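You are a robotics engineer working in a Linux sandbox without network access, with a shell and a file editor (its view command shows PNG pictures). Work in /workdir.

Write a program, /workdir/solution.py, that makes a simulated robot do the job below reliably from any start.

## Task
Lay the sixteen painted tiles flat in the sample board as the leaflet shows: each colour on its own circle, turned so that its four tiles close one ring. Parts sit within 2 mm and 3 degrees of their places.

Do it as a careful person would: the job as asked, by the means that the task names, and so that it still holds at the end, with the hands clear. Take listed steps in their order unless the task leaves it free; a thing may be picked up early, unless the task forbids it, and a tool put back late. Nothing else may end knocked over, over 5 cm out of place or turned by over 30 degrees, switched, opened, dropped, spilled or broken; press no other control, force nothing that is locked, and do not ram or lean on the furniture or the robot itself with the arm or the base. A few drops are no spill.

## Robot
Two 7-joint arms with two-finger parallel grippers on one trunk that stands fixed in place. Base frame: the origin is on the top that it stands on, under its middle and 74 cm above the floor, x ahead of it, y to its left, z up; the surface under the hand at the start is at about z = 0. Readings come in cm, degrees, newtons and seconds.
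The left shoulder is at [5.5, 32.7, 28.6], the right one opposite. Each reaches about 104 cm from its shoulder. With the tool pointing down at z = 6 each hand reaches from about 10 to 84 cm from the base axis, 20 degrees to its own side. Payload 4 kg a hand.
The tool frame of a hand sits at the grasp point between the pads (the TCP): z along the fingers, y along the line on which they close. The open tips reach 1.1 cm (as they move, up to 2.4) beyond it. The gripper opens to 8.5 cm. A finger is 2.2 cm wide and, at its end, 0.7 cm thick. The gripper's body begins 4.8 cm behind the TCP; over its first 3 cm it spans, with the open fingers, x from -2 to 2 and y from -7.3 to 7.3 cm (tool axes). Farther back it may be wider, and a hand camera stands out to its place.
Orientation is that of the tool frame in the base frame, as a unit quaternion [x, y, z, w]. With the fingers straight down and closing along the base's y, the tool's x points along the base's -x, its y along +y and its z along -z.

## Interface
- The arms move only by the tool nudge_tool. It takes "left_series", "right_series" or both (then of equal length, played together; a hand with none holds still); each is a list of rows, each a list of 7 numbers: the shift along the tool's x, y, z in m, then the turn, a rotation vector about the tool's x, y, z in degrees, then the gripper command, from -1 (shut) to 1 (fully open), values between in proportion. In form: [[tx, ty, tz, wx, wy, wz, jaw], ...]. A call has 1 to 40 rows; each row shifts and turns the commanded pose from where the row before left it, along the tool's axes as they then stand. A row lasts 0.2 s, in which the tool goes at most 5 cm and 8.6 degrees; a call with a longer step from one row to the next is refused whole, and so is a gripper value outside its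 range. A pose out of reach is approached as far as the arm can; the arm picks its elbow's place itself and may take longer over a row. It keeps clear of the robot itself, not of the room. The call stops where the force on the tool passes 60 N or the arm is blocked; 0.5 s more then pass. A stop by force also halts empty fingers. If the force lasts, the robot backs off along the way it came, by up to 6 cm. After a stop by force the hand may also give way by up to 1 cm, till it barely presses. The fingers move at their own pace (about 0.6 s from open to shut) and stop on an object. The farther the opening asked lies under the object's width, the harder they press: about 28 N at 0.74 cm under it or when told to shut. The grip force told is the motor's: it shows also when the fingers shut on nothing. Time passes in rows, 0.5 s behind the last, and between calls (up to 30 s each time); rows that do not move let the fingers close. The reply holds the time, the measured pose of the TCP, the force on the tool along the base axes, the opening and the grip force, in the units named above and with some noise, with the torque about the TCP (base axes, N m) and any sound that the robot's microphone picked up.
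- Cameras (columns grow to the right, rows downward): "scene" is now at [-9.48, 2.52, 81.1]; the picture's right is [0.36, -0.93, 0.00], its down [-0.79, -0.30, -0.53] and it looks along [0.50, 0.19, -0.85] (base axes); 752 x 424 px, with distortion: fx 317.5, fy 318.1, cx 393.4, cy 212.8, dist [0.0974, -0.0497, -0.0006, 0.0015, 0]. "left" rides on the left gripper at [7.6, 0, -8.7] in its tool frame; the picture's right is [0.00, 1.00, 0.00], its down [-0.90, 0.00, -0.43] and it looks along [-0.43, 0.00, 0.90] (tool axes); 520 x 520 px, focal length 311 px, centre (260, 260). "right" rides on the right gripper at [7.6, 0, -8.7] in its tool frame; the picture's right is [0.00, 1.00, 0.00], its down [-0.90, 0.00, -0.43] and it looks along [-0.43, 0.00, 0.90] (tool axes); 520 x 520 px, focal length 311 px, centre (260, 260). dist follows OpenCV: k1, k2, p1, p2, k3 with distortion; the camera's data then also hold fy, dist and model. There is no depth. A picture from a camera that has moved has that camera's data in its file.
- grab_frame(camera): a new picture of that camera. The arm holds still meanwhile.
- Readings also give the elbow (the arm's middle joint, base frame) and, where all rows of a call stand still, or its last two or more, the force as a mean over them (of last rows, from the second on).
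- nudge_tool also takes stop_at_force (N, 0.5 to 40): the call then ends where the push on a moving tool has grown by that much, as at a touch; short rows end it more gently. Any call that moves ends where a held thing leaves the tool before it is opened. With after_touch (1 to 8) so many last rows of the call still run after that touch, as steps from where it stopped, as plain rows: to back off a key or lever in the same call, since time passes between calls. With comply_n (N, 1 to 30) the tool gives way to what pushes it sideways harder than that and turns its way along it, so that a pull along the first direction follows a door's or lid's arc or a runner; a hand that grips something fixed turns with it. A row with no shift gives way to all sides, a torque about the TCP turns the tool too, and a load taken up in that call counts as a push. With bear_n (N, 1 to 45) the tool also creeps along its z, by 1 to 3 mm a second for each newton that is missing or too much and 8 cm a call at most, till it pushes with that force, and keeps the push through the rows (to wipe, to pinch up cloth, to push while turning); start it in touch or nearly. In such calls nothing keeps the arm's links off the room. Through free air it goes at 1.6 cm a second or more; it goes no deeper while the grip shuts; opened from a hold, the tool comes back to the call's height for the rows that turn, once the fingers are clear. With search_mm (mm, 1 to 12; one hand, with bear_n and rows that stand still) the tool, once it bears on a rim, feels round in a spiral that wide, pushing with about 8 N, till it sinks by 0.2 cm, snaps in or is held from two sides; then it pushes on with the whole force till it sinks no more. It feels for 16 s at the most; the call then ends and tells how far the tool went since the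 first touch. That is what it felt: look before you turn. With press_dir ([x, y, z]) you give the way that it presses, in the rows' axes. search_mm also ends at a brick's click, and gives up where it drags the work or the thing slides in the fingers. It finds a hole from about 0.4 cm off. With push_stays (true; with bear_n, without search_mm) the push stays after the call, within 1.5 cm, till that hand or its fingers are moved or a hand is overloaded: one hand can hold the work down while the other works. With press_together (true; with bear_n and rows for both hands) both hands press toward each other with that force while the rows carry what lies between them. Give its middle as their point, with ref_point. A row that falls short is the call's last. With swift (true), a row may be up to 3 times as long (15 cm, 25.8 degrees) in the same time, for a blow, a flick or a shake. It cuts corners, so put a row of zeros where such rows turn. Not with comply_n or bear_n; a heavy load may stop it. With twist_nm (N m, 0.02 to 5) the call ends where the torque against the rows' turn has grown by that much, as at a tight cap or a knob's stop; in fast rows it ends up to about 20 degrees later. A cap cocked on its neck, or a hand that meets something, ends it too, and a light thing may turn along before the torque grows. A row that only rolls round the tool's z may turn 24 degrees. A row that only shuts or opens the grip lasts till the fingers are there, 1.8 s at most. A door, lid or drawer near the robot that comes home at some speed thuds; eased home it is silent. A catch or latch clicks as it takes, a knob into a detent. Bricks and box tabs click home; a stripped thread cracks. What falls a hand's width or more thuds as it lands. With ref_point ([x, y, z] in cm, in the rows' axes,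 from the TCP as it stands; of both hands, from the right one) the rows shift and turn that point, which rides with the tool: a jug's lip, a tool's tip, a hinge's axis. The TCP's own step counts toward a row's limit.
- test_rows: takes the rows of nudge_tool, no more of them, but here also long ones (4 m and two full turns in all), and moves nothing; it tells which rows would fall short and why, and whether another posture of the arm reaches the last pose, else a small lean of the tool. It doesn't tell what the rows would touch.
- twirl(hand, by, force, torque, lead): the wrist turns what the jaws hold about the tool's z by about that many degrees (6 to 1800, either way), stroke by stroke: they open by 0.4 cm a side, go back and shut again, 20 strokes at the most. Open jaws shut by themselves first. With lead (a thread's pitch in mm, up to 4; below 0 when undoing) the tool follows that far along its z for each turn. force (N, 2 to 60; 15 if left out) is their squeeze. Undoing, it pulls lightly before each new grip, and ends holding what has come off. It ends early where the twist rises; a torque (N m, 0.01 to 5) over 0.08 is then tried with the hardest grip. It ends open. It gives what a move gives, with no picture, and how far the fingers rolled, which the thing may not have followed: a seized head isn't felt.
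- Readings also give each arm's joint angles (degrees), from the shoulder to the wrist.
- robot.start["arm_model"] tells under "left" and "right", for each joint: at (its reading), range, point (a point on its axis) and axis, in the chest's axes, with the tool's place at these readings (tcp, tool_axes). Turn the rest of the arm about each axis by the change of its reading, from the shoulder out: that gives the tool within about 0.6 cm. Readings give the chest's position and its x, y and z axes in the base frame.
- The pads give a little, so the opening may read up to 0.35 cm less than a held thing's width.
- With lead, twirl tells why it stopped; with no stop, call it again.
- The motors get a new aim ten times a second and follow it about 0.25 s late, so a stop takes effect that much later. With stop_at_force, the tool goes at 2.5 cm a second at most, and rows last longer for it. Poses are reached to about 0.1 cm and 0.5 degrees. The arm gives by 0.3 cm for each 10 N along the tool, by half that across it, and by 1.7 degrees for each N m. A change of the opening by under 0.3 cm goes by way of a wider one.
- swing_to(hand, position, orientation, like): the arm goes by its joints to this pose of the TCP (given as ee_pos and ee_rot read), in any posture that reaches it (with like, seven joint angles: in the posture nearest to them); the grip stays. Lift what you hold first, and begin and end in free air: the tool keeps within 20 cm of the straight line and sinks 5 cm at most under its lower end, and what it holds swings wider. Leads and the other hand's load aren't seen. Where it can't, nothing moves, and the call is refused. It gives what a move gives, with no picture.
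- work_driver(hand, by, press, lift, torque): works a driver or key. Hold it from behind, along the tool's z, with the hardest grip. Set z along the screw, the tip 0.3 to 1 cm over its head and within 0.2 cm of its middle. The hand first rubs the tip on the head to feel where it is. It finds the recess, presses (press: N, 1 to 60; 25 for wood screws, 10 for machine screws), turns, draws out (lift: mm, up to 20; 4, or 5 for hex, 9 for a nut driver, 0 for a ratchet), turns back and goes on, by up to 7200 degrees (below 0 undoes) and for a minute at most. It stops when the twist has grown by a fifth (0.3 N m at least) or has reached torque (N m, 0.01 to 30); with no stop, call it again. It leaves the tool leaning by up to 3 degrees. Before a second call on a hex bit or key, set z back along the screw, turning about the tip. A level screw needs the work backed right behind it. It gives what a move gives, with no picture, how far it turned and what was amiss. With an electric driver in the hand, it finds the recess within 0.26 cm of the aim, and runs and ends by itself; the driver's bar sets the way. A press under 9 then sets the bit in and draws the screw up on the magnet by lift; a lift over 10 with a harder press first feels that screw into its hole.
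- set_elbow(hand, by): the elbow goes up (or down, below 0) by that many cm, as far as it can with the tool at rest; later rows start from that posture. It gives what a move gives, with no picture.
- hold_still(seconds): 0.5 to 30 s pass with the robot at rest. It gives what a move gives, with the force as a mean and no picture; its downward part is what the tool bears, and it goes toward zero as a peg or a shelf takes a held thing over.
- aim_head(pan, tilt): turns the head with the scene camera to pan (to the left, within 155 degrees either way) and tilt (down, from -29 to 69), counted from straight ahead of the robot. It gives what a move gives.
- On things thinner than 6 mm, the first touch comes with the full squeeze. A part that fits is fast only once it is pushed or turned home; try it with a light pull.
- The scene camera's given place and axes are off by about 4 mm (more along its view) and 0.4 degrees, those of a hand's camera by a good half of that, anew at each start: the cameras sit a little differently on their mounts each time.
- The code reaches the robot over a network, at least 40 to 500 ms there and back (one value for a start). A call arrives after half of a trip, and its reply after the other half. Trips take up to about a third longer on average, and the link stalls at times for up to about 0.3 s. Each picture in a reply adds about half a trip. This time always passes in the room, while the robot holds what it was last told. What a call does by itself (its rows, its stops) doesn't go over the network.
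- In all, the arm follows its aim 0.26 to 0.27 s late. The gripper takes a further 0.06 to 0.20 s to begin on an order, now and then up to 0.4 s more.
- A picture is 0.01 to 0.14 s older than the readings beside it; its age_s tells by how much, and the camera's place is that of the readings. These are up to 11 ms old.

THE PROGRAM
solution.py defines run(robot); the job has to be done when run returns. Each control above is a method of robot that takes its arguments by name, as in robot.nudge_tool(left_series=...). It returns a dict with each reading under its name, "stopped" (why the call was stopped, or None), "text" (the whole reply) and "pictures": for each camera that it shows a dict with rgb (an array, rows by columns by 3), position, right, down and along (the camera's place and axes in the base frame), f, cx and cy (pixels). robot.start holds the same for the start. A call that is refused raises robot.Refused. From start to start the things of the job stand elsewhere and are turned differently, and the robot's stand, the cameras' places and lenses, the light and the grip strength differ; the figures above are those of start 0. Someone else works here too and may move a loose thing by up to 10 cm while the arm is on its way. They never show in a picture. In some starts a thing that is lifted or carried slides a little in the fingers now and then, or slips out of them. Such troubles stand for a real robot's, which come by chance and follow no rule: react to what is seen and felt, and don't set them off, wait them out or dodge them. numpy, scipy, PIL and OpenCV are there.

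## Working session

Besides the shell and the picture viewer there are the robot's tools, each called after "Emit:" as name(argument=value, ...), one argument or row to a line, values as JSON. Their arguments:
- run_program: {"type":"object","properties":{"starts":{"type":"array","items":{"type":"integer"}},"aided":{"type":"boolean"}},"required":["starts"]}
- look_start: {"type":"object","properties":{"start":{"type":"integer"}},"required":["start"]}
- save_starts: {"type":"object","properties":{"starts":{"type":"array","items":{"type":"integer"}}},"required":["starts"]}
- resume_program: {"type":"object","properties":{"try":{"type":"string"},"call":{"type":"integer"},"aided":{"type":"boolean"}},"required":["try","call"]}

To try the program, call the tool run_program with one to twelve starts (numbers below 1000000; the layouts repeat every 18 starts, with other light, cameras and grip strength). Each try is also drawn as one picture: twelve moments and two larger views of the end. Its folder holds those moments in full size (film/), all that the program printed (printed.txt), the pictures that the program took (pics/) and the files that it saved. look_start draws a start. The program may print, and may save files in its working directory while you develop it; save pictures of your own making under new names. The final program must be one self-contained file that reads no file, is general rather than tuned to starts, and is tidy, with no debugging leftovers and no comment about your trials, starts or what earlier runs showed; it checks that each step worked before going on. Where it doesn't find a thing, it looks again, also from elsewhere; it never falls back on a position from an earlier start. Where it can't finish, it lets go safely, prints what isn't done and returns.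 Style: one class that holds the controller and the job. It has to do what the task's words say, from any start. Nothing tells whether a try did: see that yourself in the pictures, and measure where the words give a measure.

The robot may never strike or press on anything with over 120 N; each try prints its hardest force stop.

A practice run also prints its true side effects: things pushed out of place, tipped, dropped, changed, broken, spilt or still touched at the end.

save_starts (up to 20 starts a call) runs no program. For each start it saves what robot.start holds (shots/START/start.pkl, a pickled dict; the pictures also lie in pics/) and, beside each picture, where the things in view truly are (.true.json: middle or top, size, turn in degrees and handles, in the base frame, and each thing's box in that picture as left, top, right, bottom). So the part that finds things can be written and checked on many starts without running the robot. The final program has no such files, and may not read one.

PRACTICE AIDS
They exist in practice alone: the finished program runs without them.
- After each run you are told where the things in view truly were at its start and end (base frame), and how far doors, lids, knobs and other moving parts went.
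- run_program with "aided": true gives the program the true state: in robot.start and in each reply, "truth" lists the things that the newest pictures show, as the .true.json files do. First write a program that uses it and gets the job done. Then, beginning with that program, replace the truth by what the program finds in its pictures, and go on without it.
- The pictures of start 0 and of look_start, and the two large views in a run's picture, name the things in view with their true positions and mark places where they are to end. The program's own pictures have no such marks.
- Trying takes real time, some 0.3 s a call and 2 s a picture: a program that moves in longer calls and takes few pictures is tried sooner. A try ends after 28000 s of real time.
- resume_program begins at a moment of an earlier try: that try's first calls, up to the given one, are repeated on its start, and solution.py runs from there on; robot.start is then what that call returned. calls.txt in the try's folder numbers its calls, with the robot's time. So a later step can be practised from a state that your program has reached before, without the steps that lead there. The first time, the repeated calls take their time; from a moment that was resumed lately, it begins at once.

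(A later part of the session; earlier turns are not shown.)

Emit:
run_program(
  starts=[44,28,100,101,102,103,104,105,106,107,108,109],
)

```text
start 44: the program ran to its end; ended at 1030 s after 471 calls; force stops 0; side effects: none; picture: runs/021_start44/film.png
truly, at the start (base frame, cm): sample board middle [44.5, 2.1, 1.1], turned 0.0 degrees; orange tile middle [86.5, -13.6, 0.5], turned 165.0 degrees; orange tile middle [33.2, -18.1, 0.5], turned 145.0 degrees; orange tile middle [35.6, -28.1, 0.5], turned -114.0 degrees; orange tile middle [73.8, 8.2, 0.5], turned -102.0 degrees; blue tile middle [7.6, -18.5, 0.5], turned -149.0 degrees; blue tile middle [23.7, -2.6, 0.5], turned 173.0 degrees; blue tile middle [19.9, 19.4, 0.5], turned 69.0 degrees; blue tile middle [84.7, 15.3, 0.5], turned 126.0 degrees; green tile middle [78.1, -1.6, 0.5], turned -49.0 degrees; green tile middle [23.7, 11.2, 0.5], turned 20.0 degrees; green tile middle [8.0, 7.8, 0.5], turned -85.0 degrees; green tile middle [75.5, 16.7, 0.5], turned 36.0 degrees; grey tile middle [75.0, -13.0, 0.5], turned -128.0 degrees; grey tile middle [54.4, -20.5, 0.5], turned 8.0 degrees; grey tile middle [68.0, -1.9, 0.5], turned -122.0 degrees
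truly, at the end (base frame, cm): sample board middle [44.5, 2.1, 1.1], turned 0.0 degrees; orange tile middle [35.8, 11.5, 2.3], turned 90.0 degrees; orange tile middle [35.9, 6.2, 2.3], turned 180.0 degrees; orange tile middle [41.1, 6.2, 2.3], turned -90.0 degrees; orange tile middle [41.2, 11.5, 2.3], turned 0.0 degrees; blue tile middle [53.2, 11.5, 2.3], turned 0.0 degrees; blue tile middle [47.9, 6.3, 2.3], turned -180.0 degrees; blue tile middle [47.8, 11.5, 2.3], turned 90.0 degrees; blue tile middle [53.2, 6.2, 2.3], turned -90.0 degrees; green tile middle [35.8, -5.7, 2.3], turned -180.0 degrees; green tile middle [35.8, -0.5, 2.3], turned 90.0 degrees; green tile middle [41.2, -0.5, 2.3], turned 0.0 degrees; green tile middle [41.1, -5.8, 2.3], turned -90.0 degrees; grey tile middle [47.9, -0.5, 2.3], turned 90.0 degrees; grey tile middle [53.2, -0.5, 2.3], turned 0.0 degrees; grey tile middle [53.1, -5.8, 2.3], turned -90.0 degrees
The orange tile is not in the fingers; looking for it.
The green tile is not in the fingers; looking for it.
The grey tile is not in the fingers; looking for it.
All sixteen tiles are laid.
16 laid 1630 s real 227 s cpu

start 28: the program ran to its end; ended at 787 s after 376 calls; force stops 0; side effects: none; picture: runs/021_start28/film.png
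truly, at the start (base frame, cm): sample board middle [46.9, 1.0, 1.1], turned 0.0 degrees; orange tile middle [93.8, 0.7, 0.5], turned 133.0 degrees; orange tile middle [28.0, -2.3, 0.5], turned -65.0 degrees; orange tile middle [16.7, 23.3, 0.5], turned 85.0 degrees; orange tile middle [67.9, -6.8, 0.5], turned -52.0 degrees; blue tile middle [25.1, 13.8, 0.5], turned -86.0 degrees; blue tile middle [30.3, -19.2, 0.5], turned -52.0 degrees; blue tile middle [19.6, -17.1, 0.5], turned 78.0 degrees; blue tile middle [54.2, -22.5, 0.5], turned -123.0 degrees; green tile middle [71.9, -23.2, 0.5], turned -165.0 degrees; green tile middle [11.4, -6.1, 0.5], turned 174.0 degrees; green tile middle [16.8, 9.0, 0.5], turned 173.0 degrees; green tile middle [66.2, 12.3, 0.5], turned 2.0 degrees; grey tile middle [80.5, 17.2, 0.5], turned 55.0 degrees; grey tile middle [69.2, 3.9, 0.5], turned 15.0 degrees; grey tile middle [80.1, -16.4, 0.5], turned 161.0 degrees
truly, at the end (base frame, cm): sample board middle [46.9, 1.0, 1.1], turned 0.0 degrees; orange tile middle [38.2, 10.4, 2.3], turned 90.0 degrees; orange tile middle [43.5, 5.1, 2.3], turned -90.0 degrees; orange tile middle [38.2, 5.2, 2.3], turned -180.0 degrees; orange tile middle [43.5, 10.5, 2.3], turned 0.0 degrees; blue tile middle [55.5, 5.2, 2.3], turned -90.0 degrees; blue tile middle [55.5, 10.5, 2.3], turned 0.0 degrees; blue tile middle [50.2, 10.5, 2.3], turned 90.0 degrees; blue tile middle [50.2, 5.2, 2.3], turned -180.0 degrees; green tile middle [38.2, -1.6, 2.3], turned 90.0 degrees; green tile middle [43.6, -6.9, 2.3], turned -90.0 degrees; green tile middle [38.2, -6.9, 2.3], turned -180.0 degrees; green tile middle [43.5, -1.6, 2.3], turned 0.0 degrees; grey tile middle [50.3, -6.8, 2.3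], turned -180.0 degrees; grey tile middle [50.2, -1.5, 2.3], turned 90.0 degrees; grey tile middle [55.5, -6.9, 2.3], turned -90.0 degrees
All sixteen tiles are laid.
16 laid 1291 s real 141 s cpu

start 100: the program ran to its end; ended at 721 s after 367 calls; force stops 0; side effects: none; picture: runs/021_start100/film.png
truly, at the start (base frame, cm): sample board middle [46.9, 1.0, 1.1], turned 0.0 degrees; orange tile middle [93.8, 0.7, 0.5], turned 133.0 degrees; orange tile middle [28.0, -2.3, 0.5], turned -65.0 degrees; orange tile middle [16.7, 23.3, 0.5], turned 85.0 degrees; orange tile middle [67.9, -6.8, 0.5], turned -52.0 degrees; blue tile middle [25.1, 13.8, 0.5], turned -86.0 degrees; blue tile middle [30.3, -19.2, 0.5], turned -52.0 degrees; blue tile middle [19.6, -17.1, 0.5], turned 78.0 degrees; blue tile middle [54.2, -22.5, 0.5], turned -123.0 degrees; green tile middle [71.9, -23.2, 0.5], turned -165.0 degrees; green tile middle [11.4, -6.1, 0.5], turned 174.0 degrees; green tile middle [16.8, 9.0, 0.5], turned 173.0 degrees; green tile middle [66.2, 12.3, 0.5], turned 2.0 degrees; grey tile middle [80.5, 17.2, 0.5], turned 55.0 degrees; grey tile middle [69.2, 3.9, 0.5], turned 15.0 degrees; grey tile middle [80.1, -16.4, 0.5], turned 161.0 degrees
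truly, at the end (base frame, cm): sample board middle [46.9, 1.0, 1.1], turned 0.0 degrees; orange tile middle [38.2, 10.4, 2.3], turned 90.0 degrees; orange tile middle [43.5, 5.1, 2.3], turned -90.0 degrees; orange tile middle [38.2, 5.1, 2.3], turned -180.0 degrees; orange tile middle [43.5, 10.4, 2.3], turned 0.0 degrees; blue tile middle [55.5, 5.2, 2.3], turned -90.0 degrees; blue tile middle [55.5, 10.5, 2.3], turned 0.0 degrees; blue tile middle [50.2, 10.4, 2.3], turned 90.0 degrees; blue tile middle [50.2, 5.2, 2.3], turned -180.0 degrees; green tile middle [38.2, -1.5, 2.3], turned 90.0 degrees; green tile middle [43.6, -6.9, 2.3], turned -90.0 degrees; green tile middle [38.3, -6.9, 2.3], turned -180.0 degrees; green tile middle [43.6, -1.6, 2.3], turned 0.0 degrees; grey tile middle [50.3, -6.9, 2.3], turned -180.0 degrees; grey tile middle [50.2, -1.5, 2.3], turned 90.0 degrees; grey tile middle [55.6, -6.8, 2.3], turned -90.0 degrees
All sixteen tiles are laid.
16 laid 1185 s real 134 s cpu

start 101: the program ran to its end; ended at 770 s after 420 calls; force stops 0; side effects: none; picture: runs/021_start101/film.png
truly, at the start (base frame, cm): sample board middle [45.2, 1.6, 1.1], turned -4.0 degrees; orange tile middle [62.8, -25.5, 0.5], turned -106.0 degrees; orange tile middle [5.5, -20.8, 0.5], turned -69.0 degrees; orange tile middle [15.2, -22.1, 0.5], turned -155.0 degrees; orange tile middle [63.3, 2.2, 0.5], turned 103.0 degrees; blue tile middle [23.9, 9.3, 0.5], turned 61.0 degrees; blue tile middle [26.6, -5.6, 0.5], turned 153.0 degrees; blue tile middle [26.6, -18.9, 0.5], turned 143.0 degrees; blue tile middle [51.0, -20.0, 0.5], turned -163.0 degrees; green tile middle [92.2, 6.2, 0.5], turned -94.0 degrees; green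 tile middle [14.9, 14.8, 0.5], turned -132.0 degrees; green tile middle [14.1, 3.1, 0.5], turned -156.0 degrees; green tile middle [69.8, 12.6, 0.5], turned -135.0 degrees; grey tile middle [72.8, -4.4, 0.5], turned 21.0 degrees; grey tile middle [80.4, 11.4, 0.5], turned -148.0 degrees; grey tile middle [72.2, -13.0, 0.5], turned -178.0 degrees
truly, at the end (base frame, cm): sample board middle [45.2, 1.6, 1.1], turned -4.0 degrees; orange tile middle [42.1, 6.0, 2.3], turned -93.0 degrees; orange tile middle [37.1, 11.6, 2.3], turned 87.0 degrees; orange tile middle [36.8, 6.3, 2.3], turned 176.0 degrees; orange tile middle [42.4, 11.2, 2.3], turned -4.0 degrees; blue tile middle [49.1, 10.8, 2.3], turned 87.0 degrees; blue tile middle [54.0, 5.2, 2.3], turned -93.0 degrees; blue tile middle [54.4, 10.5, 2.3], turned -3.0 degrees; blue tile middle [48.7, 5.6, 2.3], turned 176.0 degrees; green tile middle [41.7, -0.7, 2.3], turned -3.0 degrees; green tile middle [41.3, -6.0, 2.3], turned -94.0 degrees; green tile middle [36.0, -5.7, 2.3], turned 176.0 degrees; green tile middle [36.4, -0.4, 2.3], turned 87.0 degrees; grey tile middle [53.7, -1.5, 2.3], turned -3.0 degrees; grey tile middle [53.3, -6.7, 2.3], turned -94.0 degrees; grey tile middle [48.0, -6.4, 2.3], turned 176.0 degrees
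The fingers touched something at the orange tile; looking again.
The green tile is not in the fingers; looking for it.
All sixteen tiles are laid.
16 laid 1367 s real 150 s cpu

start 102: the program ran to its end; ended at 719 s after 405 calls; force stops 0; side effects: none; picture: runs/021_start102/film.png
truly, at the start (base frame, cm): sample board middle [47.9, 5.1, 1.1], turned 1.0 degrees; orange tile middle [72.7, 7.3, 0.5], turned -164.0 degrees; orange tile middle [15.0, -7.9, 0.5], turned -171.0 degrees; orange tile middle [9.9, -0.2, 0.5], turned -180.0 degrees; orange tile middle [54.8, -15.0, 0.5], turned 161.0 degrees; blue tile middle [25.0, 11.4, 0.5], turned -12.0 degrees; blue tile middle [20.4, -21.8, 0.5], turned 83.0 degrees; blue tile middle [24.8, 2.8, 0.5], turned -112.0 degrees; blue tile middle [81.3, 23.5, 0.5], turned 91.0 degrees; green tile middle [74.0, -22.8, 0.5], turned -84.0 degrees; green tile middle [11.6, 22.0, 0.5], turned -115.0 degrees; green tile middle [12.2, 6.8, 0.5], turned 90.0 degrees; green tile middle [77.3, -14.3, 0.5], turned 75.0 degrees; grey tile middle [61.0, -22.7, 0.5], turned 8.0 degrees; grey tile middle [67.7, -7.4, 0.5], turned -34.0 degrees; grey tile middle [86.9, 0.2, 0.5], turned 18.0 degrees
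truly, at the end (base frame, cm): sample board middle [47.9, 5.1, 1.1], turned 1.0 degrees; orange tile middle [39.2, 14.4, 2.3], turned 90.0 degrees; orange tile middle [39.3, 9.2, 2.3], turned -180.0 degrees; orange tile middle [44.5, 14.5, 2.3], turned 1.0 degrees; orange tile middle [44.6, 9.2, 2.3], turned -89.0 degrees; blue tile middle [56.5, 14.6, 2.3], turned 0.0 degrees; blue tile middle [51.2, 9.3, 2.3], turned -179.0 degrees; blue tile middle [56.6, 9.3, 2.3], turned -89.0 degrees; blue tile middle [51.2, 14.6, 2.3], turned 91.0 degrees; green tile middle [44.6, 2.5, 2.3], turned 1.0 degrees; green tile middle [44.7, -2.8, 2.3], turned -89.0 degrees; green tile middle [39.3, 2.4, 2.3], turned 91.0 degrees; green tile middle [39.4, -2.8, 2.3], turned -179.0 degrees; grey tile middle [56.6, 2.6, 2.3], turned 1.0 degrees; grey tile middle [56.7, -2.7, 2.3], turned -89.0 degrees; grey tile middle [51.3, 2.6, 2.3], turned 91.0 degrees
All sixteen tiles are laid.
16 laid 1261 s real 142 s cpu

start 103: the program ran to its end; ended at 635 s after 350 calls; force stops 0; side effects: none; picture: runs/021_start103/film.png
truly, at the start (base frame, cm): sample board middle [46.8, -3.8, 1.1], turned 93.0 degrees; orange tile middle [87.2, -3.6, 0.5], turned -173.0 degrees; orange tile middle [20.0, 2.1, 0.5], turned 17.0 degrees; orange tile middle [9.5, -6.4, 0.5], turned 126.0 degrees; orange tile middle [67.8, -22.4, 0.5], turned 84.0 degrees; blue tile middle [38.3, 15.0, 0.5], turned 110.0 degrees; blue tile middle [27.0, -10.9, 0.5], turned -42.0 degrees; blue tile middle [20.1, -23.8, 0.5], turned -6.0 degrees; blue tile middle [82.4, 19.6, 0.5], turned 130.0 degrees; green tile middle [71.2, 15.2, 0.5], turned 3.0 degrees; green tile middle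 [14.1, 25.3, 0.5], turned 118.0 degrees; green tile middle [26.6, 10.4, 0.5], turned 88.0 degrees; green tile middle [66.2, 6.1, 0.5], turned 150.0 degrees; grey tile middle [66.6, -6.4, 0.5], turned -84.0 degrees; grey tile middle [75.3, 0.0, 0.5], turned -28.0 degrees; grey tile middle [48.4, 15.6, 0.5], turned 90.0 degrees
truly, at the end (base frame, cm): sample board middle [46.8, -3.8, 1.1], turned 93.0 degrees; orange tile middle [37.8, -12.9, 2.3], turned -178.0 degrees; orange tile middle [42.8, -7.3, 2.3], turned 3.0 degrees; orange tile middle [43.1, -12.6, 2.3], turned -87.0 degrees; orange tile middle [37.5, -7.6, 2.3], turned 93.0 degrees; blue tile middle [37.2, -0.9, 2.3], turned -176.0 degrees; blue tile middle [42.5, -0.6, 2.3], turned -87.0 degrees; blue tile middle [42.3, 4.7, 2.3], turned 3.0 degrees; blue tile middle [36.9, 4.4, 2.3], turned 93.0 degrees; green tile middle [54.8, -6.7, 2.3], turned 3.0 degrees; green tile middle [55.1, -12.0, 2.3], turned -88.0 degrees; green tile middle [49.8, -12.2, 2.3], turned -177.0 degrees; green tile middle [49.5, -7.0, 2.3], turned 93.0 degrees; grey tile middle [54.5, -0.1, 2.3], turned -87.0 degrees; grey tile middle [54.3, 5.2, 2.3], turned 3.0 degrees; grey tile middle [48.9, 5.0, 2.3], turned 93.0 degrees
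All sixteen tiles are laid.
16 laid 1140 s real 124 s cpu

start 104: the program ran to its end; ended at 676 s after 381 calls; force stops 0; side effects: none; picture: runs/021_start104/film.png
truly, at the start (base frame, cm): sample board middle [46.2, 3.0, 1.1], turned -3.0 degrees; orange tile middle [80.1, -20.2, 0.5], turned 19.0 degrees; orange tile middle [14.4, 13.5, 0.5], turned -123.0 degrees; orange tile middle [12.2, 5.2, 0.5], turned 20.0 degrees; orange tile middle [50.8, -20.4, 0.5], turned 19.0 degrees; blue tile middle [22.6, -22.1, 0.5], turned 164.0 degrees; blue tile middle [24.5, -6.3, 0.5], turned 83.0 degrees; blue tile middle [39.5, -16.9, 0.5], turned 157.0 degrees; blue tile middle [83.2, -3.8, 0.5], turned -176.0 degrees; green tile middle [67.0, 5.4, 0.5], turned 19.0 degrees; green tile middle [23.2, 15.5, 0.5], turned -157.0 degrees; green tile middle [27.5, 2.8, 0.5], turned -84.0 degrees; green tile middle [75.3, 8.8, 0.5], turned 50.0 degrees; grey tile middle [66.4, 12.8, 0.5], turned -84.0 degrees; grey tile middle [93.2, -14.5, 0.5], turned 159.0 degrees; grey tile middle [60.9, -17.0, 0.5], turned 141.0 degrees
truly, at the end (base frame, cm): sample board middle [46.2, 3.0, 1.1], turned -3.0 degrees; orange tile middle [37.9, 12.9, 2.3], turned 87.0 degrees; orange tile middle [43.0, 7.3, 2.3], turned -92.0 degrees; orange tile middle [37.7, 7.6, 2.3], turned 177.0 degrees; orange tile middle [43.2, 12.6, 2.3], turned -2.0 degrees; blue tile middle [55.0, 6.7, 2.3], turned -93.0 degrees; blue tile middle [49.9, 12.3, 2.3], turned 87.0 degrees; blue tile middle [49.7, 7.0, 2.3], turned 177.0 degrees; blue tile middle [55.2, 12.1, 2.3], turned -2.0 degrees; green tile middle [37.4, 0.9, 2.3], turned 87.0 degrees; green tile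 middle [37.1, -4.5, 2.3], turned 177.0 degrees; green tile middle [42.5, -4.7, 2.3], turned -92.0 degrees; green tile middle [42.7, 0.7, 2.3], turned -3.0 degrees; grey tile middle [54.5, -5.2, 2.3], turned -93.0 degrees; grey tile middle [49.4, 0.4, 2.3], turned 87.0 degrees; grey tile middle [49.2, -4.9, 2.3], turned 177.0 degrees
All sixteen tiles are laid.
16 laid 1234 s real 142 s cpu

start 105: the program ran to its end; ended at 970 s after 514 calls; force stops 0; side effects: none; picture: runs/021_start105/film.png
truly, at the start (base frame, cm): sample board middle [24.1, 13.2, 1.1], turned -96.0 degrees; orange tile middle [44.8, -20.2, 0.5], turned 94.0 degrees; orange tile middle [30.8, 33.1, 0.5], turned 18.0 degrees; orange tile middle [35.8, 45.7, 0.5], turned 90.0 degrees; orange tile middle [42.8, 8.2, 0.5], turned -89.0 degrees; blue tile middle [40.5, 34.6, 0.5], turned 51.0 degrees; blue tile middle [27.1, 44.8, 0.5], turned 103.0 degrees; blue tile middle [10.2, 50.6, 0.5], turned 89.0 degrees; blue tile middle [28.3, -34.1, 0.5], turned -31.0 degrees; green tile middle [2.2, -22.3, 0.5], turned -162.0 degrees; green tile middle [35.8, 52.9, 0.5], turned -74.0 degrees; green tile middle [11.1, 58.1, 0.5], turned 62.0 degrees; green tile middle [29.1, -19.0, 0.5], turned 18.0 degrees; grey tile middle [13.9, -7.3, 0.5], turned 51.0 degrees; grey tile middle [31.2, -5.7, 0.5], turned -108.0 degrees; grey tile middle [45.9, -9.4, 0.5], turned -4.0 degrees
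truly, at the end (base frame, cm): sample board middle [20.4, 12.3, 1.1], turned -96.0 degrees; orange tile middle [24.9, 15.2, 2.3], turned 173.0 degrees; orange tile middle [30.7, 19.9, 2.3], turned -6.0 degrees; orange tile middle [25.4, 20.5, 2.3], turned 84.0 degrees; orange tile middle [30.2, 14.7, 2.3], turned -96.0 degrees; blue tile middle [24.1, 8.5, 2.3], turned 84.0 degrees; blue tile middle [28.8, 2.7, 2.3], turned -96.0 degrees; blue tile middle [23.6, 3.3, 2.3], turned 174.0 degrees; blue tile middle [29.4, 8.0, 2.3], turned -6.0 degrees; green tile middle [13.0, 16.5, 2.3], turned 174.0 degrees; green tile middle [18.2, 16.0, 2.3], turned -96.0 degrees; green tile middle [13.5, 21.8, 2.3], turned 84.0 degrees; green tile middle [18.8, 21.2, 2.3], turned -6.0 degrees; grey tile middle [12.2, 9.8, 2.3], turned 83.0 degrees; grey tile middle [16.8, 4.0, 2.3], turned -96.0 degrees; grey tile middle [17.5, 9.3, 2.3], turned -6.0 degrees
Trouble: the board is not where it seemed to be.
The orange tile is not in the fingers; looking for it.
The orange tile is not in the fingers; looking for it.
The green tile is not in the fingers; looking for it.
The green tile is not in the fingers; looking for it.
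The grey tile is not in the fingers; looking for it.
All sixteen tiles are laid.
16 laid 1518 s real 195 s cpu

start 106: the program ran to its end; ended at 686 s after 402 calls; force stops 0; side effects: none; picture: runs/021_start106/film.png
truly, at the start (base frame, cm): sample board middle [46.0, 1.7, 1.1], turned 0.0 degrees; orange tile middle [88.0, 2.2, 0.5], turned 70.0 degrees; orange tile middle [22.8, 1.9, 0.5], turned 102.0 degrees; orange tile middle [26.3, -6.5, 0.5], turned 105.0 degrees; orange tile middle [82.3, -15.7, 0.5], turned 155.0 degrees; blue tile middle [22.0, 22.1, 0.5], turned 95.0 degrees; blue tile middle [15.0, -6.2, 0.5], turned -116.0 degrees; blue tile middle [42.1, -19.8, 0.5], turned 100.0 degrees; blue tile middle [68.8, 13.0, 0.5], turned 50.0 degrees; green tile middle [76.1, 23.0, 0.5], turned -173.0 degrees; green tile middle [9.5, 5.1, 0.5], turned 142.0 degrees; green tile middle [25.4, 11.5, 0.5], turned 56.0 degrees; green tile middle [68.7, 0.5, 0.5], turned 92.0 degrees; grey tile middle [93.5, -5.8, 0.5], turned 101.0 degrees; grey tile middle [69.3, -10.1, 0.5], turned -122.0 degrees; grey tile middle [50.9, -22.5, 0.5], turned 0.0 degrees
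truly, at the end (base frame, cm): sample board middle [46.0, 1.7, 1.1], turned 0.0 degrees; orange tile middle [42.7, 5.8, 2.3], turned -89.0 degrees; orange tile middle [37.4, 11.2, 2.3], turned 90.0 degrees; orange tile middle [37.3, 5.9, 2.3], turned 180.0 degrees; orange tile middle [42.7, 11.1, 2.3], turned 0.0 degrees; blue tile middle [54.6, 5.9, 2.3], turned -90.0 degrees; blue tile middle [49.4, 5.9, 2.3], turned -180.0 degrees; blue tile middle [49.4, 11.2, 2.3], turned 90.0 degrees; blue tile middle [54.7, 11.2, 2.3], turned 0.0 degrees; green tile middle [42.6, -6.2, 2.3], turned -90.0 degrees; green tile middle [37.3, -6.2, 2.3], turned 180.0 degrees; green tile middle [37.3, -0.8, 2.3], turned 90.0 degrees; green tile middle [42.6, -0.9, 2.3], turned 0.0 degrees; grey tile middle [49.3, -6.1, 2.3], turned 180.0 degrees; grey tile middle [54.6, -6.2, 2.3], turned -90.0 degrees; grey tile middle [54.6, -0.9, 2.3], turned 0.0 degrees
The green tile is not in the fingers; looking for it.
All sixteen tiles are laid.
16 laid 1227 s real 142 s cpu

start 107: the program ran to its end; ended at 838 s after 452 calls; force stops 0; side effects: none; picture: runs/021_start107/film.png
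truly, at the start (base frame, cm): sample board middle [43.4, 3.0, 1.1], turned 3.0 degrees; orange tile middle [67.0, -17.3, 0.5], turned -174.0 degrees; orange tile middle [8.6, 8.5, 0.5], turned 60.0 degrees; orange tile middle [11.1, -1.9, 0.5], turned -136.0 degrees; orange tile middle [74.1, -6.8, 0.5], turned -160.0 degrees; blue tile middle [1.0, -18.3, 0.5], turned -178.0 degrees; blue tile middle [31.4, -23.3, 0.5], turned -84.0 degrees; blue tile middle [21.4, -7.6, 0.5], turned 65.0 degrees; blue tile middle [94.0, 6.0, 0.5], turned -128.0 degrees; green tile middle [62.4, 12.7, 0.5], turned 23.0 degrees; green tile middle [23.0, 9.9, 0.5], turned 19.0 degrees; green tile middle [15.6, 21.3, 0.5], turned 119.0 degrees; green tile middle [76.3, 14.5, 0.5], turned 34.0 degrees; grey tile middle [82.1, -17.6, 0.5], turned -161.0 degrees; grey tile middle [60.0, -15.3, 0.5], turned 91.0 degrees; grey tile middle [63.8, -3.1, 0.5], turned 32.0 degrees
truly, at the end (base frame, cm): sample board middle [43.4, 3.0, 1.1], turned 3.0 degrees; orange tile middle [34.5, 6.8, 2.3], turned -177.0 degrees; orange tile middle [34.3, 12.1, 2.3], turned 93.0 degrees; orange tile middle [39.8, 7.0, 2.3], turned -87.0 degrees; orange tile middle [39.6, 12.3, 2.3], turned 3.0 degrees; blue tile middle [46.5, 7.3, 2.3], turned -177.0 degrees; blue tile middle [51.8, 7.6, 2.3], turned -87.0 degrees; blue tile middle [51.6, 12.9, 2.3], turned 3.0 degrees; blue tile middle [46.2, 12.7, 2.3], turned 92.0 degrees; green tile middle [40.4, -5.0, 2.3], turned -87.0 degrees; green tile middle [40.2, 0.3, 2.3], turned 3.0 degrees; green tile middle [34.9, 0.0, 2.3], turned 93.0 degrees; green tile middle [35.1, -5.2, 2.3], turned -177.0 degrees; grey tile middle [52.4, -4.4, 2.3],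 turned -87.0 degrees; grey tile middle [46.9, 0.7, 2.3], turned 93.0 degrees; grey tile middle [52.1, 0.9, 2.3], turned 3.0 degrees
Trouble: the tile in the fingers is not to be made out.
The grey tile is not in the fingers; looking for it.
All sixteen tiles are laid.
16 laid 1393 s real 179 s cpu

start 108: the program ran to its end; ended at 739 s after 432 calls; force stops 0; side effects: none; picture: runs/021_start108/film.png
truly, at the start (base frame, cm): sample board middle [46.0, 1.7, 1.1], turned 0.0 degrees; orange tile middle [76.1, -9.0, 0.5], turned 9.0 degrees; orange tile middle [27.2, -3.3, 0.5], turned 52.0 degrees; orange tile middle [15.7, 21.3, 0.5], turned -149.0 degrees; orange tile middle [77.8, 16.7, 0.5], turned -78.0 degrees; blue tile middle [10.5, 9.8, 0.5], turned -58.0 degrees; blue tile middle [36.9, -20.6, 0.5], turned 115.0 degrees; blue tile middle [7.1, -24.2, 0.5], turned 177.0 degrees; blue tile middle [47.9, -21.9, 0.5], turned -89.0 degrees; green tile middle [72.5, 4.1, 0.5], turned 98.0 degrees; green tile middle [21.2, 11.8, 0.5], turned -12.0 degrees; green tile middle [13.8, -2.0, 0.5], turned -71.0 degrees; green tile middle [76.2, -21.4, 0.5], turned 135.0 degrees; grey tile middle [59.8, -25.1, 0.5], turned -6.0 degrees; grey tile middle [86.2, 3.0, 0.5], turned -29.0 degrees; grey tile middle [66.9, 12.6, 0.5], turned -59.0 degrees
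truly, at the end (base frame, cm): sample board middle [46.0, 1.7, 1.1], turned 0.0 degrees; orange tile middle [42.7, 11.1, 2.3], turned 0.0 degrees; orange tile middle [37.4, 11.1, 2.3], turned 90.0 degrees; orange tile middle [37.4, 5.8, 2.3], turned -180.0 degrees; orange tile middle [42.6, 5.8, 2.3], turned -90.0 degrees; blue tile middle [54.7, 11.1, 2.3], turned 0.0 degrees; blue tile middle [49.4, 11.1, 2.3], turned 90.0 degrees; blue tile middle [49.4, 5.8, 2.3], turned -180.0 degrees; blue tile middle [54.7, 5.8, 2.3], turned -90.0 degrees; green tile middle [42.7, -6.2, 2.3], turned -90.0 degrees; green tile middle [42.7, -0.9, 2.3], turned 0.0 degrees; green tile middle [37.3, -6.2, 2.3], turned -180.0 degrees; green tile middle [37.4, -0.8, 2.3], turned 90.0 degrees; grey tile middle [54.7, -0.9, 2.3], turned 0.0 degrees; grey tile middle [54.6, -6.2, 2.3], turned -90.0 degrees; grey tile middle [49.4, -6.2, 2.3], turned -180.0 degrees
The blue tile is not in the fingers; looking for it.
The green tile is not in the fingers; looking for it.
The grey tile is not in the fingers; looking for it.
All sixteen tiles are laid.
16 laid 1281 s real 157 s cpu

start 109: the program ran to its end; ended at 751 s after 445 calls; force stops 0; side effects: none; picture: runs/021_start109/film.png
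truly, at the start (base frame, cm): sample board middle [45.3, 2.3, 1.1], turned -1.0 degrees; orange tile middle [77.5, -7.0, 0.5], turned 78.0 degrees; orange tile middle [21.4, 8.5, 0.5], turned 116.0 degrees; orange tile middle [33.9, -23.5, 0.5], turned -56.0 degrees; orange tile middle [77.3, 1.7, 0.5], turned 79.0 degrees; blue tile middle [9.2, 14.3, 0.5], turned -143.0 degrees; blue tile middle [16.2, 24.6, 0.5], turned -177.0 degrees; blue tile middle [24.4, -11.0, 0.5], turned 178.0 degrees; blue tile middle [73.6, 12.7, 0.5], turned 123.0 degrees; green tile middle [93.2, 7.9, 0.5], turned -7.0 degrees; green tile middle [19.4, -23.4, 0.5], turned -71.0 degrees; green tile middle [28.1, -1.1, 0.5], turned -171.0 degrees; green tile middle [66.9, -12.2, 0.5], turned 90.0 degrees; grey tile middle [78.0, 26.5, 0.5], turned -45.0 degrees; grey tile middle [66.6, 3.5, 0.5], turned -169.0 degrees; grey tile middle [65.4, 14.1, 0.5], turned 105.0 degrees
truly, at the end (base frame, cm): sample board middle [45.3, 2.3, 1.1], turned -1.0 degrees; orange tile middle [36.8, 6.6, 2.3], turned 179.0 degrees; orange tile middle [36.9, 11.9, 2.3], turned 89.0 degrees; orange tile middle [42.2, 11.8, 2.3], turned -1.0 degrees; orange tile middle [42.0, 6.5, 2.3], turned -91.0 degrees; blue tile middle [54.1, 6.3, 2.3], turned -91.0 degrees; blue tile middle [54.2, 11.6, 2.3], turned -1.0 degrees; blue tile middle [48.8, 6.4, 2.3], turned 179.0 degrees; blue tile middle [48.9, 11.7, 2.3], turned 89.0 degrees; green tile middle [41.9, -0.2, 2.3], turned -2.0 degrees; green tile middle [41.8, -5.4, 2.3], turned -91.0 degrees; green tile middle [36.6, -5.4, 2.3], turned 179.0 degrees; green tile middle [36.6, -0.1, 2.3], turned 89.0 degrees; grey tile middle [54.0, -0.4, 2.3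], turned 0.0 degrees; grey tile middle [53.9, -5.7, 2.3], turned -91.0 degrees; grey tile middle [48.7, -0.3, 2.3], turned 89.0 degrees
The orange tile is not in the fingers; looking for it.
The orange tile is not in the fingers; looking for it.
All sixteen tiles are laid.
16 laid 1353 s real 149 s cpu
```

```bash
cd /workdir; for d in runs/021_*; do echo "== $d"; grep -nE 'REFUSED|NOGLIDE|LEANT|fell short|pressed|passed its|blocked|room -' $d/log.txt | cut -c1-250; done; sed -n 1,75p runs/021_start105/log.txt | cut -c1-220
```

```text
== runs/021_start100
== runs/021_start101
== runs/021_start102
== runs/021_start103
== runs/021_start104
== runs/021_start105
240:403s/653r/78c #198 REFUSED left [38. 11. 32. 42.  2. 85. -0.] [ 20.  12.  -8.  58. -83.  31.   1.] [55.19 -8.83 89.25] [7.94 6.07 5.58 6.13 7.28 7.24 5.9  7.37 7.63]
361:607s/940r/107c #303 pressed [ 0.07  0.04  0.35 -0.07  0.09 -0.13] [-0.800 0.400 6.000]
== runs/021_start106
== runs/021_start107
== runs/021_start108
379:554s/952r/111c #309 pressed [-0.1   0.07  0.05 -0.11  0.03  0.19] [0.300 0.300 4.400]
== runs/021_start109
== runs/021_start28
== runs/021_start44
4s/3r/0c #1    nudge_tool right [37.63  0.3  46.  ] err [ 0.04 -0.09 -0.05  0.    0.   -0.11] dq 0 dt 3.800 None None 8.500 [ 44.  22.  -4.  50.   2. 108. 133.] room None
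6s/6r/0c #2    nudge_tool left [47.69 41.43 46.  ] err [ 0.09  0.06  0.05  0.    0.   -0.11] dq 0 dt 2.700 None None 8.500 [  10.   18.   34.   60.  -10.  106. -159.] room None
17s/18r/0c #4    swing_to left [58.61 24.11 67.33] err [-0.03  0.02  0.02  0.19 -0.04  0.03] dq 4.300 dt 9.200 None None 8.500 [38. 11. 32. 42.  2. 85. -1.] room 8.191
25s/26r/0c #5    swing_to right [ 58.6  -24.11  67.32] err [ 0.01  0.02 -0.04  0.08 -0.29 -0.05] dq 3.600 dt 7.600 None None 8.500 [37. 11. 32. 41.  1. 86. -0.] room 6.058
26s/30r/1c #6 board score 1.196
26s/31r/2c #6 leaflet score 0.997 0.600 [50.  15.5  0. ] 270.000
34s/38r/2c #7    swing_to left [25.62 15.69 18.95] err [ 0.02  0.01  0.    0.26 -0.16 -0.09] dq 1.012 dt 7.800 None None 8.500 [-47.  14. -67. 132. -17.  43. 102.] room 5.692
38s/45r/2c #9    swing_to left [23.88 13.85  9.38] err [-0.04 -0.    0.01  0.    0.    0.  ] dq 1.920 dt 4.200 None None 8.500 [ 14.  23. -41. 136.  31.  30. 159.] room 4.684
41s/49r/2c #11    swing_to left [29.66 13.8   7.86] err [-0.03 -0.   -0.02 -0.24  0.13  0.02] dq 0.943 dt 3.000 None None 8.500 [ -5.  53. -40. 102.   7.  66. 134.] room 7.034
45s/54r/2c #13    swing_to left [25.03 14.18 16.16] err [-0.06 -0.01  0.02  0.14 -0.12 -0.12] dq 0.572 dt 4.000 None None 8.500 [   1.   60. -103.  126.   56.   92.  172.] room 7.037
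45s/56r/2c #14 board fit [24.79 12.27] -94.516 181 2302 2.049
45s/57r/3c #14 board fit [24.9  11.93] -95.725 473 2322 0.324
51s/63r/3c #15    swing_to left [41.35 12.27 22.47] err [ 0.06  0.01 -0.01  0.05 -0.11  0.14] dq 0.300 dt 6.100 None None 8.500 [ 20.  35. -34.  84.  28.  88.  86.] room 12.212
56s/69r/3c #16    swing_to left [58.61 24.11 67.33] err [-0.   -0.06 -0.03 -0.23 -0.27  0.11] dq 2.400 dt 5.200 None None 8.500 [38. 11. 34. 41.  0. 86.  0.] room 8.135
57s/74r/3c #17 board score 1.100
57s/80r/5c #17 leaflet score 0.986 1.136 [50.16 15.12  0.  ] 270.000
66s/87r/5c #18    swing_to left [22.23 14.57 18.95] err [-0.05  0.   -0.01 -0.05 -0.22  0.03] dq 0.380 dt 8.400 None None 8.500 [-45.  15. -72. 133. -15.  45. 105.] room 5.388
70s/93r/5c #20    swing_to left [19.64 11.82  9.38] err [ 0.05 -0.04  0.02 -0.12  0.1  -0.1 ] dq 0.697 dt 4.500 None None 8.500 [ 10.  31. -63. 137.  48.  38.  59.] room 4.099
74s/97r/5c #22    swing_to left [25.12  9.41  7.86] err [ 0.05 -0.07 -0.02  0.01 -0.31 -0.06] dq 1.413 dt 4.000 None None 8.500 [  6.  78. -78.  95.  42.  93. 114.] room 7.141
77s/102r/5c #24    swing_to left [20.31 13.36 16.16] err [ 0.03 -0.04  0.01  0.11 -0.05 -0.01] dq 0.104 dt 2.600 None None 8.500 [  2.  49. -94. 125.  46.  78. 140.] room 6.654
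77s/103r/5c #25 board fit [21.19 12.29] -96.287 1793 2262 0.494
77s/104r/6c #25 board fit [21.18 12.38] -96.183 2264 2285 0.150
77s/110r/9c #25 tiles 3 laid 0 [[grey [31.33 -5.53  0.9 ] -107.518 0.976] [orange [42.9   8.42  0.9 ] -88.636 0.964] [grey [13.95 -7.16  0.9 ] 51.345 0.976]]
77s/112r/11c #25 tiles 3 laid 0 []
77s/114r/13c #25 tiles 4 laid 0 [[grey [18.02 32.46  0.9 ] 112.806 0.979]]
77s/117r/16c #25 tiles 4 laid 0 [[grey [31.3  -5.49  0.9 ] -107.503 0.975] [grey [13.94 -7.17  0.9 ] 51.407 0.977] [orange [42.84  8.43  0.9 ] -88.488 0.957]]
92s/129r/16c #26    swing_to left [43.12  9.82 24.55] err [ 0.02 -0.03 -0.07  0.06 -0.19 -0.15] dq 0.300 dt 15.200 None None 8.500 [ 21.  30. -29.  84.  23.  82.  70.] room 11.137
96s/133r/16c #27    swing_to left [58.61 24.11 67.33] err [ 0.02  0.   -0.01  0.04 -0.03  0.09] dq 3.400 dt 4.400 None None 8.500 [38. 11. 33. 42.  1. 85. -0.] room 7.945
99s/135r/16c #28    swing_to right [52.31  1.48 38.72] err [ 0.02 -0.03  0.04 -0.28 -0.03 -0.05] dq 1.168 dt 2.900 None None 8.500 [33. 18. -2. 75. -5. 62. 35.] room 6.652
102s/138r/16c #29    swing_to right [22.7   9.89 18.89] err [-0.02  0.03  0.02  0.04  0.2  -0.14] dq 0.535 dt 2.600 None None 8.500 [ 28.  26. -34. 109. -13.  38.  72.] room 6.947
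105s/142r/16c #31    swing_to right [20.18 12.64  9.33] err [ 0.01 -0.01  0.03 -0.21  0.25 -0.13] dq 2.168 dt 2.900 None None 8.500 [ 56.  40. -26.  97.  22.  48.  79.] room 9.348
109s/148r/16c #33    swing_to right [25.65 15.05  7.81] err [ 0.03  0.04  0.07  0.11 -0.15 -0.04] dq 1.503 dt 4.100 None None 8.500 [ 46.  76. -45.  41.  18. 104. 136.] room 7.080
112s/152r/16c #35    swing_to right [20.89 11.14 16.11] err [-0.01  0.   -0.01 -0.09 -0.06 -0.24] dq 1.791 dt 3.100 None None 8.500 [ 38.  58. -73.  83.  50.  88. 148.] room 7.794
112s/155r/16c #36 board fit [21.27 12.29] -96.434 876 2258 1.156
112s/156r/17c #36 board fit [21.18 12.19] -96.286 2246 2270 0.173
112s/168r/20c #36 tiles 5 laid 0 [[grey [18.05 32.31  0.9 ] 112.664 0.976] [orange [30.81 33.03  0.9 ] 17.916 0.966]]
112s/172r/22c #36 tiles 5 laid 0 []
112s/179r/23c #36 tiles 5 laid 0 [[grey [13.89 -7.37  0.9 ] 51.193 0.977]]
112s/187r/26c #36 tiles 5 laid 0 [[grey [18.06 32.33  0.9 ] 112.757 0.971] [grey [31.26 -5.74  0.9 ] -107.691 0.972]]
128s/201r/27c #37    swing_to right [30.42 33.45 25.04] err [ 0.06  0.01 -0.02 -0.11  0.03 -0.15] dq 0.254 dt 16.200 None None 8.500 [ 45.  44. -21.  71. -30.  45.  73.] room 9.015
128s/207r/29c #38 tiles 11 laid 0 [[green [35.79 52.89  0.9 ] -73.444 0.955] [blue [27.1  44.73  0.9 ] 102.824 0.947] [green [11.1  58.03  0.9 ] 62.014 0.967] [blue [40.5  34.52  0.9 ] 51.419 0.970] [orange [30.79 33.01 
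134s/214r/30c #39    swing_to right [ 44.29 -12.3   24.31] err [-0.    0.06 -0.01  0.02  0.16 -0.12] dq 0.623 dt 5.700 None None 8.500 [ 22.   7.   0. 117. -17.  34.  36.] room 5.734
134s/217r/31c #40 tiles 14 laid 0 [[grey [45.87 -9.38  0.9 ] -3.811 0.972] [orange [42.82  8.23  0.9 ] -88.709 0.958] [orange [ 44.84 -20.25   0.9 ] 94.554 0.964] [green [ 29.09 -19.08   0.9 ] 18.470 0.967]]
140s/223r/32c #41    swing_to right [17.08 -9.18 18.05] err [ 0.01 -0.    0.01  0.05  0.04 -0.05] dq 0.371 dt 5.900 None None 8.500 [ 23.  29. -43. 110.   6.  71.  88.] room 6.834
143s/227r/32c #42    swing_to right [ 16.7  -12.98  25.38] err [ 0.01 -0.02  0.01 -0.05 -0.12 -0.25] dq 0.258 dt 3.600 None None 8.500 [ 24.  51. -88. 104.  30. 108. 140.] room 4.325
143s/234r/33c #43 tiles 16 laid 0 [[blue [ 28.34 -34.1    0.9 ] -30.425 0.957] [green [  2.28 -22.35   0.9 ] -161.683 0.963] [green [ 29.15 -19.1    0.9 ] 18.424 0.974] [grey [13.94 -7.35  0.9 ] 51.314 0.948]]
143s/239r/34c #44 leaflet score 0.475 0.750 [49.66 20.12  0.  ] 267.000
143s/240r/35c #44 move right orange [42.82  8.23  0.9 ] -88.709 to [30.14 14.57  2.7 ] lean 0.000 skew 0.000 7.946 [ 21.28  57.3  -55.75  78.89  48.22  68.86  99.6 ]
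148s/243r/35c #45    nudge_tool right [ 16.7  -12.98  25.38] err [ 0.02 -0.02  0.02 -0.02 -0.05 -0.07] dq 0 dt 4.800 None None 6.210 [ 24.  51. -88. 104.  30. 108. 140.] room 4.354
151s/246r/35c #46    swing_to right [42.82  8.23  9.92] err [ 0.    0.05 -0.    0.    0.   -0.08] dq 0.746 dt 2.900 None None 6.210 [ 22.  57. -55.  79.  48.  69. 100.] room 7.724
151s/248r/35c #47 tiles 16 laid 0 [[orange [42.82  8.17  0.9 ] -88.730 0.964]]
154s/250r/35c #49    swing_to right [42.82  8.17  2.42] err [ 0.02  0.02  0.02  0.    0.   -0.1 ] dq 0.500 dt 2.500 None None 6.210 [ 23.  62. -50.  82.  52.  60.  97.] room 4.855
154s/250r/35c #49 straddle [0.300 0.500 0.400]
155s/254r/35c #50    nudge_tool right [42.82  8.17  2.42] err [ 0.    0.02 -0.01  0.    0.   -0.1 ] dq 0 dt 1.700 None None 4.980 [ 23.  62. -50.  82.  52.  60.  97.] room 4.821
157s/256r/35c #51    nudge_tool right [42.82  8.17  6.72] err [ 0.01  0.02 -0.1   0.    0.   -0.1 ] dq 0 dt 1.500 None None 4.980 [ 22.  59. -53.  80.  49.  65.  99.] room 7.790
159s/260r/35c #52    swing_to right [30.14 14.57  6.72] err [ 0.02 -0.    0.06 -0.24 -0.22  0.02] dq 0.873 dt 2.000 None None 4.980 [ 37.  56. -49.  86.  46.  60.  76.] room 7.273
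159s/261r/35c #53 board fit [21.17 12.23] -96.348 260 261 0.190
159s/261r/35c #53 in hand [ 0.06 -0.05  0.03 -0.71 -0.05  0.46] 0.844 4.980
160s/264r/35c #54    swing_to right [30.18 14.66  4.99] err [-0.    0.05 -0.01  0.13  0.01 -0.05] dq 0.374 dt 1.500 None None 4.980 [ 38.  57. -48.  86.  48.  59.  75.] room 5.578
160s/264r/35c #54 poised [-0.04  0.    0.81 -0.01 -0.13  0.04]
161s/266r/35c #55    swing_to right [30.18 14.66  4.42] err [-0.   -0.05  0.03  0.24  0.01 -0.05] dq 0.259 dt 0.900 None None 4.980 [ 38.  58. -48.  86.  48.  58.  74.] room 5.008
161s/266r/35c #55 lowered 0.227 [ 0.05  0.    0.2  -0.01 -0.24  0.04] [-0.300 0.200 -0.200]
163s/268r/35c #56    nudge_tool right [30.18 14.66  4.42] err [-0.    0.03  0.03  0.24  0.01 -0.05] dq 0 dt 1.500 None None 6.210 [ 38.  58. -48.  86.  48.  58.  74.] room 4.985
164s/269r/35c #57    nudge_tool right [30.18 14.66  5.92] err [ 0.    0.09  0.02  0.13  0.01 -0.05] dq 0 dt 1.100 None None 6.210 [ 38.  56. -48.  85.  47.  60.  75.] room 6.531
165s/270r/35c #58    swing_to right [30.13 14.66 11.92] err [ 0.03  0.02 -0.07  0.01 -0.09 -0.05] dq 0.310 dt 1.200 None None 6.210 [ 37.  51. -51.  83.  43.  66.  78.] room 8.894
165s/274r/37c #59 seat [-0.01  0.05 -0.03 -0.32  0.01  0.41] 0.060 0.968
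165s/274r/37c #59 tiles 15 laid 1 [[orange [30.19 14.61  2.67] -95.939 0.968]]
165s/278r/39c #60 leaflet score 0.620 0.770 [50.16 15.62  0.  ] 270.000
165s/279r/39c #60 move right orange [30.79 33.01  0.9 ] 17.953 to [30.73 19.87  2.7 ] lean 0.000 skew 0.000 9.543 [69.3  68.78 -0.   26.6   0.   84.63 38.65]
172s/283r/39c #61    swing_to right [30.79 33.01  9.92] err [-0.01  0.    0.09 -0.13 -0.19 -0.03] dq 0.997 dt 7.400 None None 6.210 [69. 69. -1. 27.  1. 85. 38.] room 10.032
172s/286r/40c #62 tiles 15 laid 1 [[grey [18.09 32.29  0.9 ] 112.599 0.979] [orange [30.84 33.01  0.9 ] 17.827 0.928] [blue [40.55 34.51  0.9 ] 51.327 0.965]]
175s/288r/40c #64    swing_to right [30.84 33.01  2.42] err [-0.02 -0.    0.07  0.03 -0.16 -0.15] dq 0.359 dt 2.900 None None 6.210 [69. 73. -1. 32.  1. 76. 38.] room 4.705
175s/288r/40c #64 straddle [0.100 0.300 -0.800]
177s/290r/40c #65    nudge_tool right [30.84 33.01  2.42] err [-0.    0.01  0.02  0.03 -0.16 -0.31] dq 0 dt 1.500 None None 5.020 [69. 73. -1. 32.  1. 76. 38.] room 4.829
178s/293r/40c #66    nudge_tool right [30.84 33.01  6.72] err [ 0.1   0.02  0.   -0.16 -0.03 -0.15] dq 0 dt 1.500 None None 5.020 [69. 70. -1. 29.  1. 81. 38.] room 9.106
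```

```bash
cd /workdir; grep -n "board fit" runs/021_start107/log.txt | wc -l; awk '/board fit/{getline n; if (n !~ /in hand|board fit|tiles|seat/) print NR": "$0"\n"n}' runs/021_start107/log.txt | cut -c1-250; grep -h "in hand" runs/02[01]*/log.txt | awk '{print $(NF-1)}' | sort -n | head -12 | tr '\n' ' '; cat dev/mont.py
```

```text
32
78: 177s/309r/43c #67 board fit [43.45  3.89] 2.968 137 194 0.113
180s/313r/43c #68    nudge_tool right [34.37 12.05  6.72] err [ 0.02  0.01 -0.01 -0.09  0.24  0.28] dq 0 dt 0.800 None None 5.000 [ 51.  46. -12.  86.  11.  49.  26.] room 5.479
0.818 0.822 0.825 0.832 0.832 0.836 0.838 0.838 0.840 0.840 0.841 0.842 import cv2,glob,sys,numpy as np
run=sys.argv[1]; ims=[]
for n in sys.argv[2:]:
    f=glob.glob(f'/workdir/runs/{run}/pics/{int(n):03d}_*.png')[0]; im=cv2.resize(cv2.imread(f),(400,400)); cv2.putText(im,n,(5,20),0,.6,(0,0,255),2); ims.append(im)
while len(ims)%4: ims.append(ims[0]*0)
cv2.imwrite('/tmp/m.png',np.vstack([np.hstack(ims[i:i+4]) for i in range(0,len(ims),4)]))
```

```bash
cd /workdir; sed -n 66,90p runs/021_start107/log.txt | cut -c1-230; sed -n 60,74p runs/021_start107/calls.txt; ls runs/021_start107/pics | grep png | sed -n 15,30p | tr '\n' ' '
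```

```text
156s/280r/42c #56 move right orange [8.66 8.39 0.9 ] 59.903 to [34.37 12.05  2.7 ] lean 0.000 skew 0.000 20.517 [ 86.16  30.33  -0.01 109.58   0.    40.09 -26.26]
162s/285r/42c #57    swing_to right [71.04 15.48 28.75] err [-0.03 -0.   -0.04  0.11 -0.01  0.07] dq 4.430 dt 6.100 None None 6.200 [ 59.  45.  38.  86.  48. -22. -70.] room 5.879
166s/288r/42c #58    swing_to right [8.66 8.39 9.92] err [-0.04 -0.01 -0.02 -0.06  0.1   0.16] dq 0.541 dt 3.800 None None 6.200 [ 86.  30.  -0. 110.   0.  40. -27.] room 4.376
166s/291r/43c #59 tiles 15 laid 1 [[orange [8.68 8.49 0.9 ] 59.912 0.953]]
168s/294r/43c #61    swing_to right [8.68 8.49 2.42] err [0.01 0.01 0.02 0.   0.   0.32] dq 0.455 dt 2.600 None None 6.200 [ 86.  40.  -0. 112.   0.  28. -27.] room 1.844
168s/294r/43c #61 straddle [-0.300 0.200 -0.100]
170s/296r/43c #62    nudge_tool right [8.68 8.49 2.42] err [ 0.01  0.01  0.01  0.    0.   -0.09] dq 0 dt 1.600 None None 5.000 [ 86.  40.  -0. 112.   1.  28. -27.] room 1.831
172s/298r/43c #63    nudge_tool right [8.68 8.49 6.72] err [-0.01 -0.13 -0.01  0.    0.   -0.09] dq 0 dt 1.400 None None 5.000 [ 86.  34.  -1. 111.   1.  35. -27.] room 3.213
174s/301r/43c #64    swing_to right [21.52 10.27  6.72] err [-0.01 -0.01  0.02 -0.16  0.02  0.04] dq 0.397 dt 2.300 None None 5.000 [ 66.  38.  -7. 102.   6.  40.   0.] room 5.574
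175s/304r/43c #65    swing_to right [27.94 11.16  6.72] err [ 0.02  0.04  0.06  0.15 -0.17  0.31] dq 0.360 dt 1.600 None None 5.000 [58. 42. -9. 95.  9. 44. 13.] room 5.560
177s/308r/43c #66    swing_to right [34.37 12.05  6.72] err [ 0.03  0.04 -0.01 -0.09  0.24  0.28] dq 0.363 dt 1.400 None None 5.000 [ 50.  46. -12.  86.  11.  49.  26.] room 5.480
177s/309r/43c #67 board fit [43.45  3.89] 2.968 137 194 0.113
180s/313r/43c #68    nudge_tool right [34.37 12.05  6.72] err [ 0.02  0.01 -0.01 -0.09  0.24  0.28] dq 0 dt 0.800 None None 5.000 [ 51.  46. -12.  86.  11.  49.  26.] room 5.479
181s/316r/43c #69    swing_to right [27.94 11.16  6.72] err [-0.02 -0.06  0.01  0.01  0.16 -0.42] dq 0.293 dt 1.600 None None 5.000 [ 57.  42. -10.  95.   9.  44.  14.] room 5.522
182s/318r/43c #70    swing_to right [21.52 10.27  6.72] err [-0.02 -0.02  0.03 -0.05  0.25 -0.21] dq 0.371 dt 1.400 None None 5.000 [ 65.  38.  -8. 102.   7.  40.   0.] room 5.551
185s/323r/43c #71    swing_to right [8.68 8.49 6.72] err [ 0.04 -0.04 -0.01  0.06 -0.1  -0.19] dq 0.431 dt 2.300 None None 5.000 [ 85.  34.  -2. 111.   2.  35. -28.] room 3.297
193s/336r/43c #72    nudge_tool right [8.68 8.49 2.22] err [-0.01  0.   -0.15  0.06 -0.1  -0.19] dq 0 dt 8.500 stopped in row 38 (right hand): the force on the tool changed by as much as was asked; the commanded pose now lies on t
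195s/337r/43c #73    nudge_tool right [8.67 8.48 2.37] err [ 0.  0.  0. -0.  0. -0.] dq 0 dt 1.400 None None 6.290 [ 85.  40.  -2. 112.   3.  28. -28.] room 1.834
196s/340r/43c #74    nudge_tool right [8.67 8.48 3.87] err [-0.05 -0.11  0.02 -0.06  0.1  -0.  ] dq 0 dt 1.000 None None 6.290 [ 85.  38.  -2. 112.   2.  30. -28.] room 2.298
197s/341r/43c #75    swing_to right [8.68 8.48 9.87] err [-0.05  0.01  0.01 -0.06  0.1  -0.  ] dq 0.183 dt 1.300 None None 6.290 [ 84.  30.  -3. 109.   2.  40. -28.] room 4.505
199s/344r/43c #76    swing_to right [45.27  8.92 36.19] err [ 0.01  0.02 -0.03  0.24 -0.01 -0.13] dq 0.650 dt 2.300 None None 6.290 [ 62.  21.  17.  76.   0.  63. -13.] room 3.712
202s/346r/43c #77    swing_to right [ 58.62 -24.13  67.34] err [-0.02  0.06 -0.03  0.06  0.08 -0.05] dq 3.500 dt 2.400 None None 6.290 [38. 11. 32. 42.  1. 85. -0.] room 2.240
203s/350r/44c #78 board score 1.242
203s/351r/45c #78 leaflet score 0.925 1.075 [48.  21.5  0. ] 357.000
208s/357r/45c #79    swing_to left [40.13  3.48 18.93] err [-0.03  0.01 -0.03 -0.19 -0.06  0.03] dq 1.611 dt 5.600 None None 8.530 [ 96.  31.  56. 109.  -4.  42. -64.] room 5.158
60 165.9 s swing_to
61 166.1 s grab_frame
62 167.1 s test_rows
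63 168.5 s swing_to
64 170.1 s nudge_tool
65 171.5 s nudge_tool
66 173.8 s swing_to
67 175.4 s swing_to
68 176.8 s swing_to
69 176.9 s grab_frame
70 178.7 s hold_still
71 179.5 s nudge_tool
72 181.1 s swing_to
73 182.5 s swing_to
74 184.8 s swing_to
042_right.png 046_right.png 049_right.png 050_scene.png 054_right.png 064_right.png 071_right.png 073_right.png 074_scene.png 078_right.png 087_right.png 102_scene.png 104_left.png 106_left.png 109_left.png 111_left.png 
```

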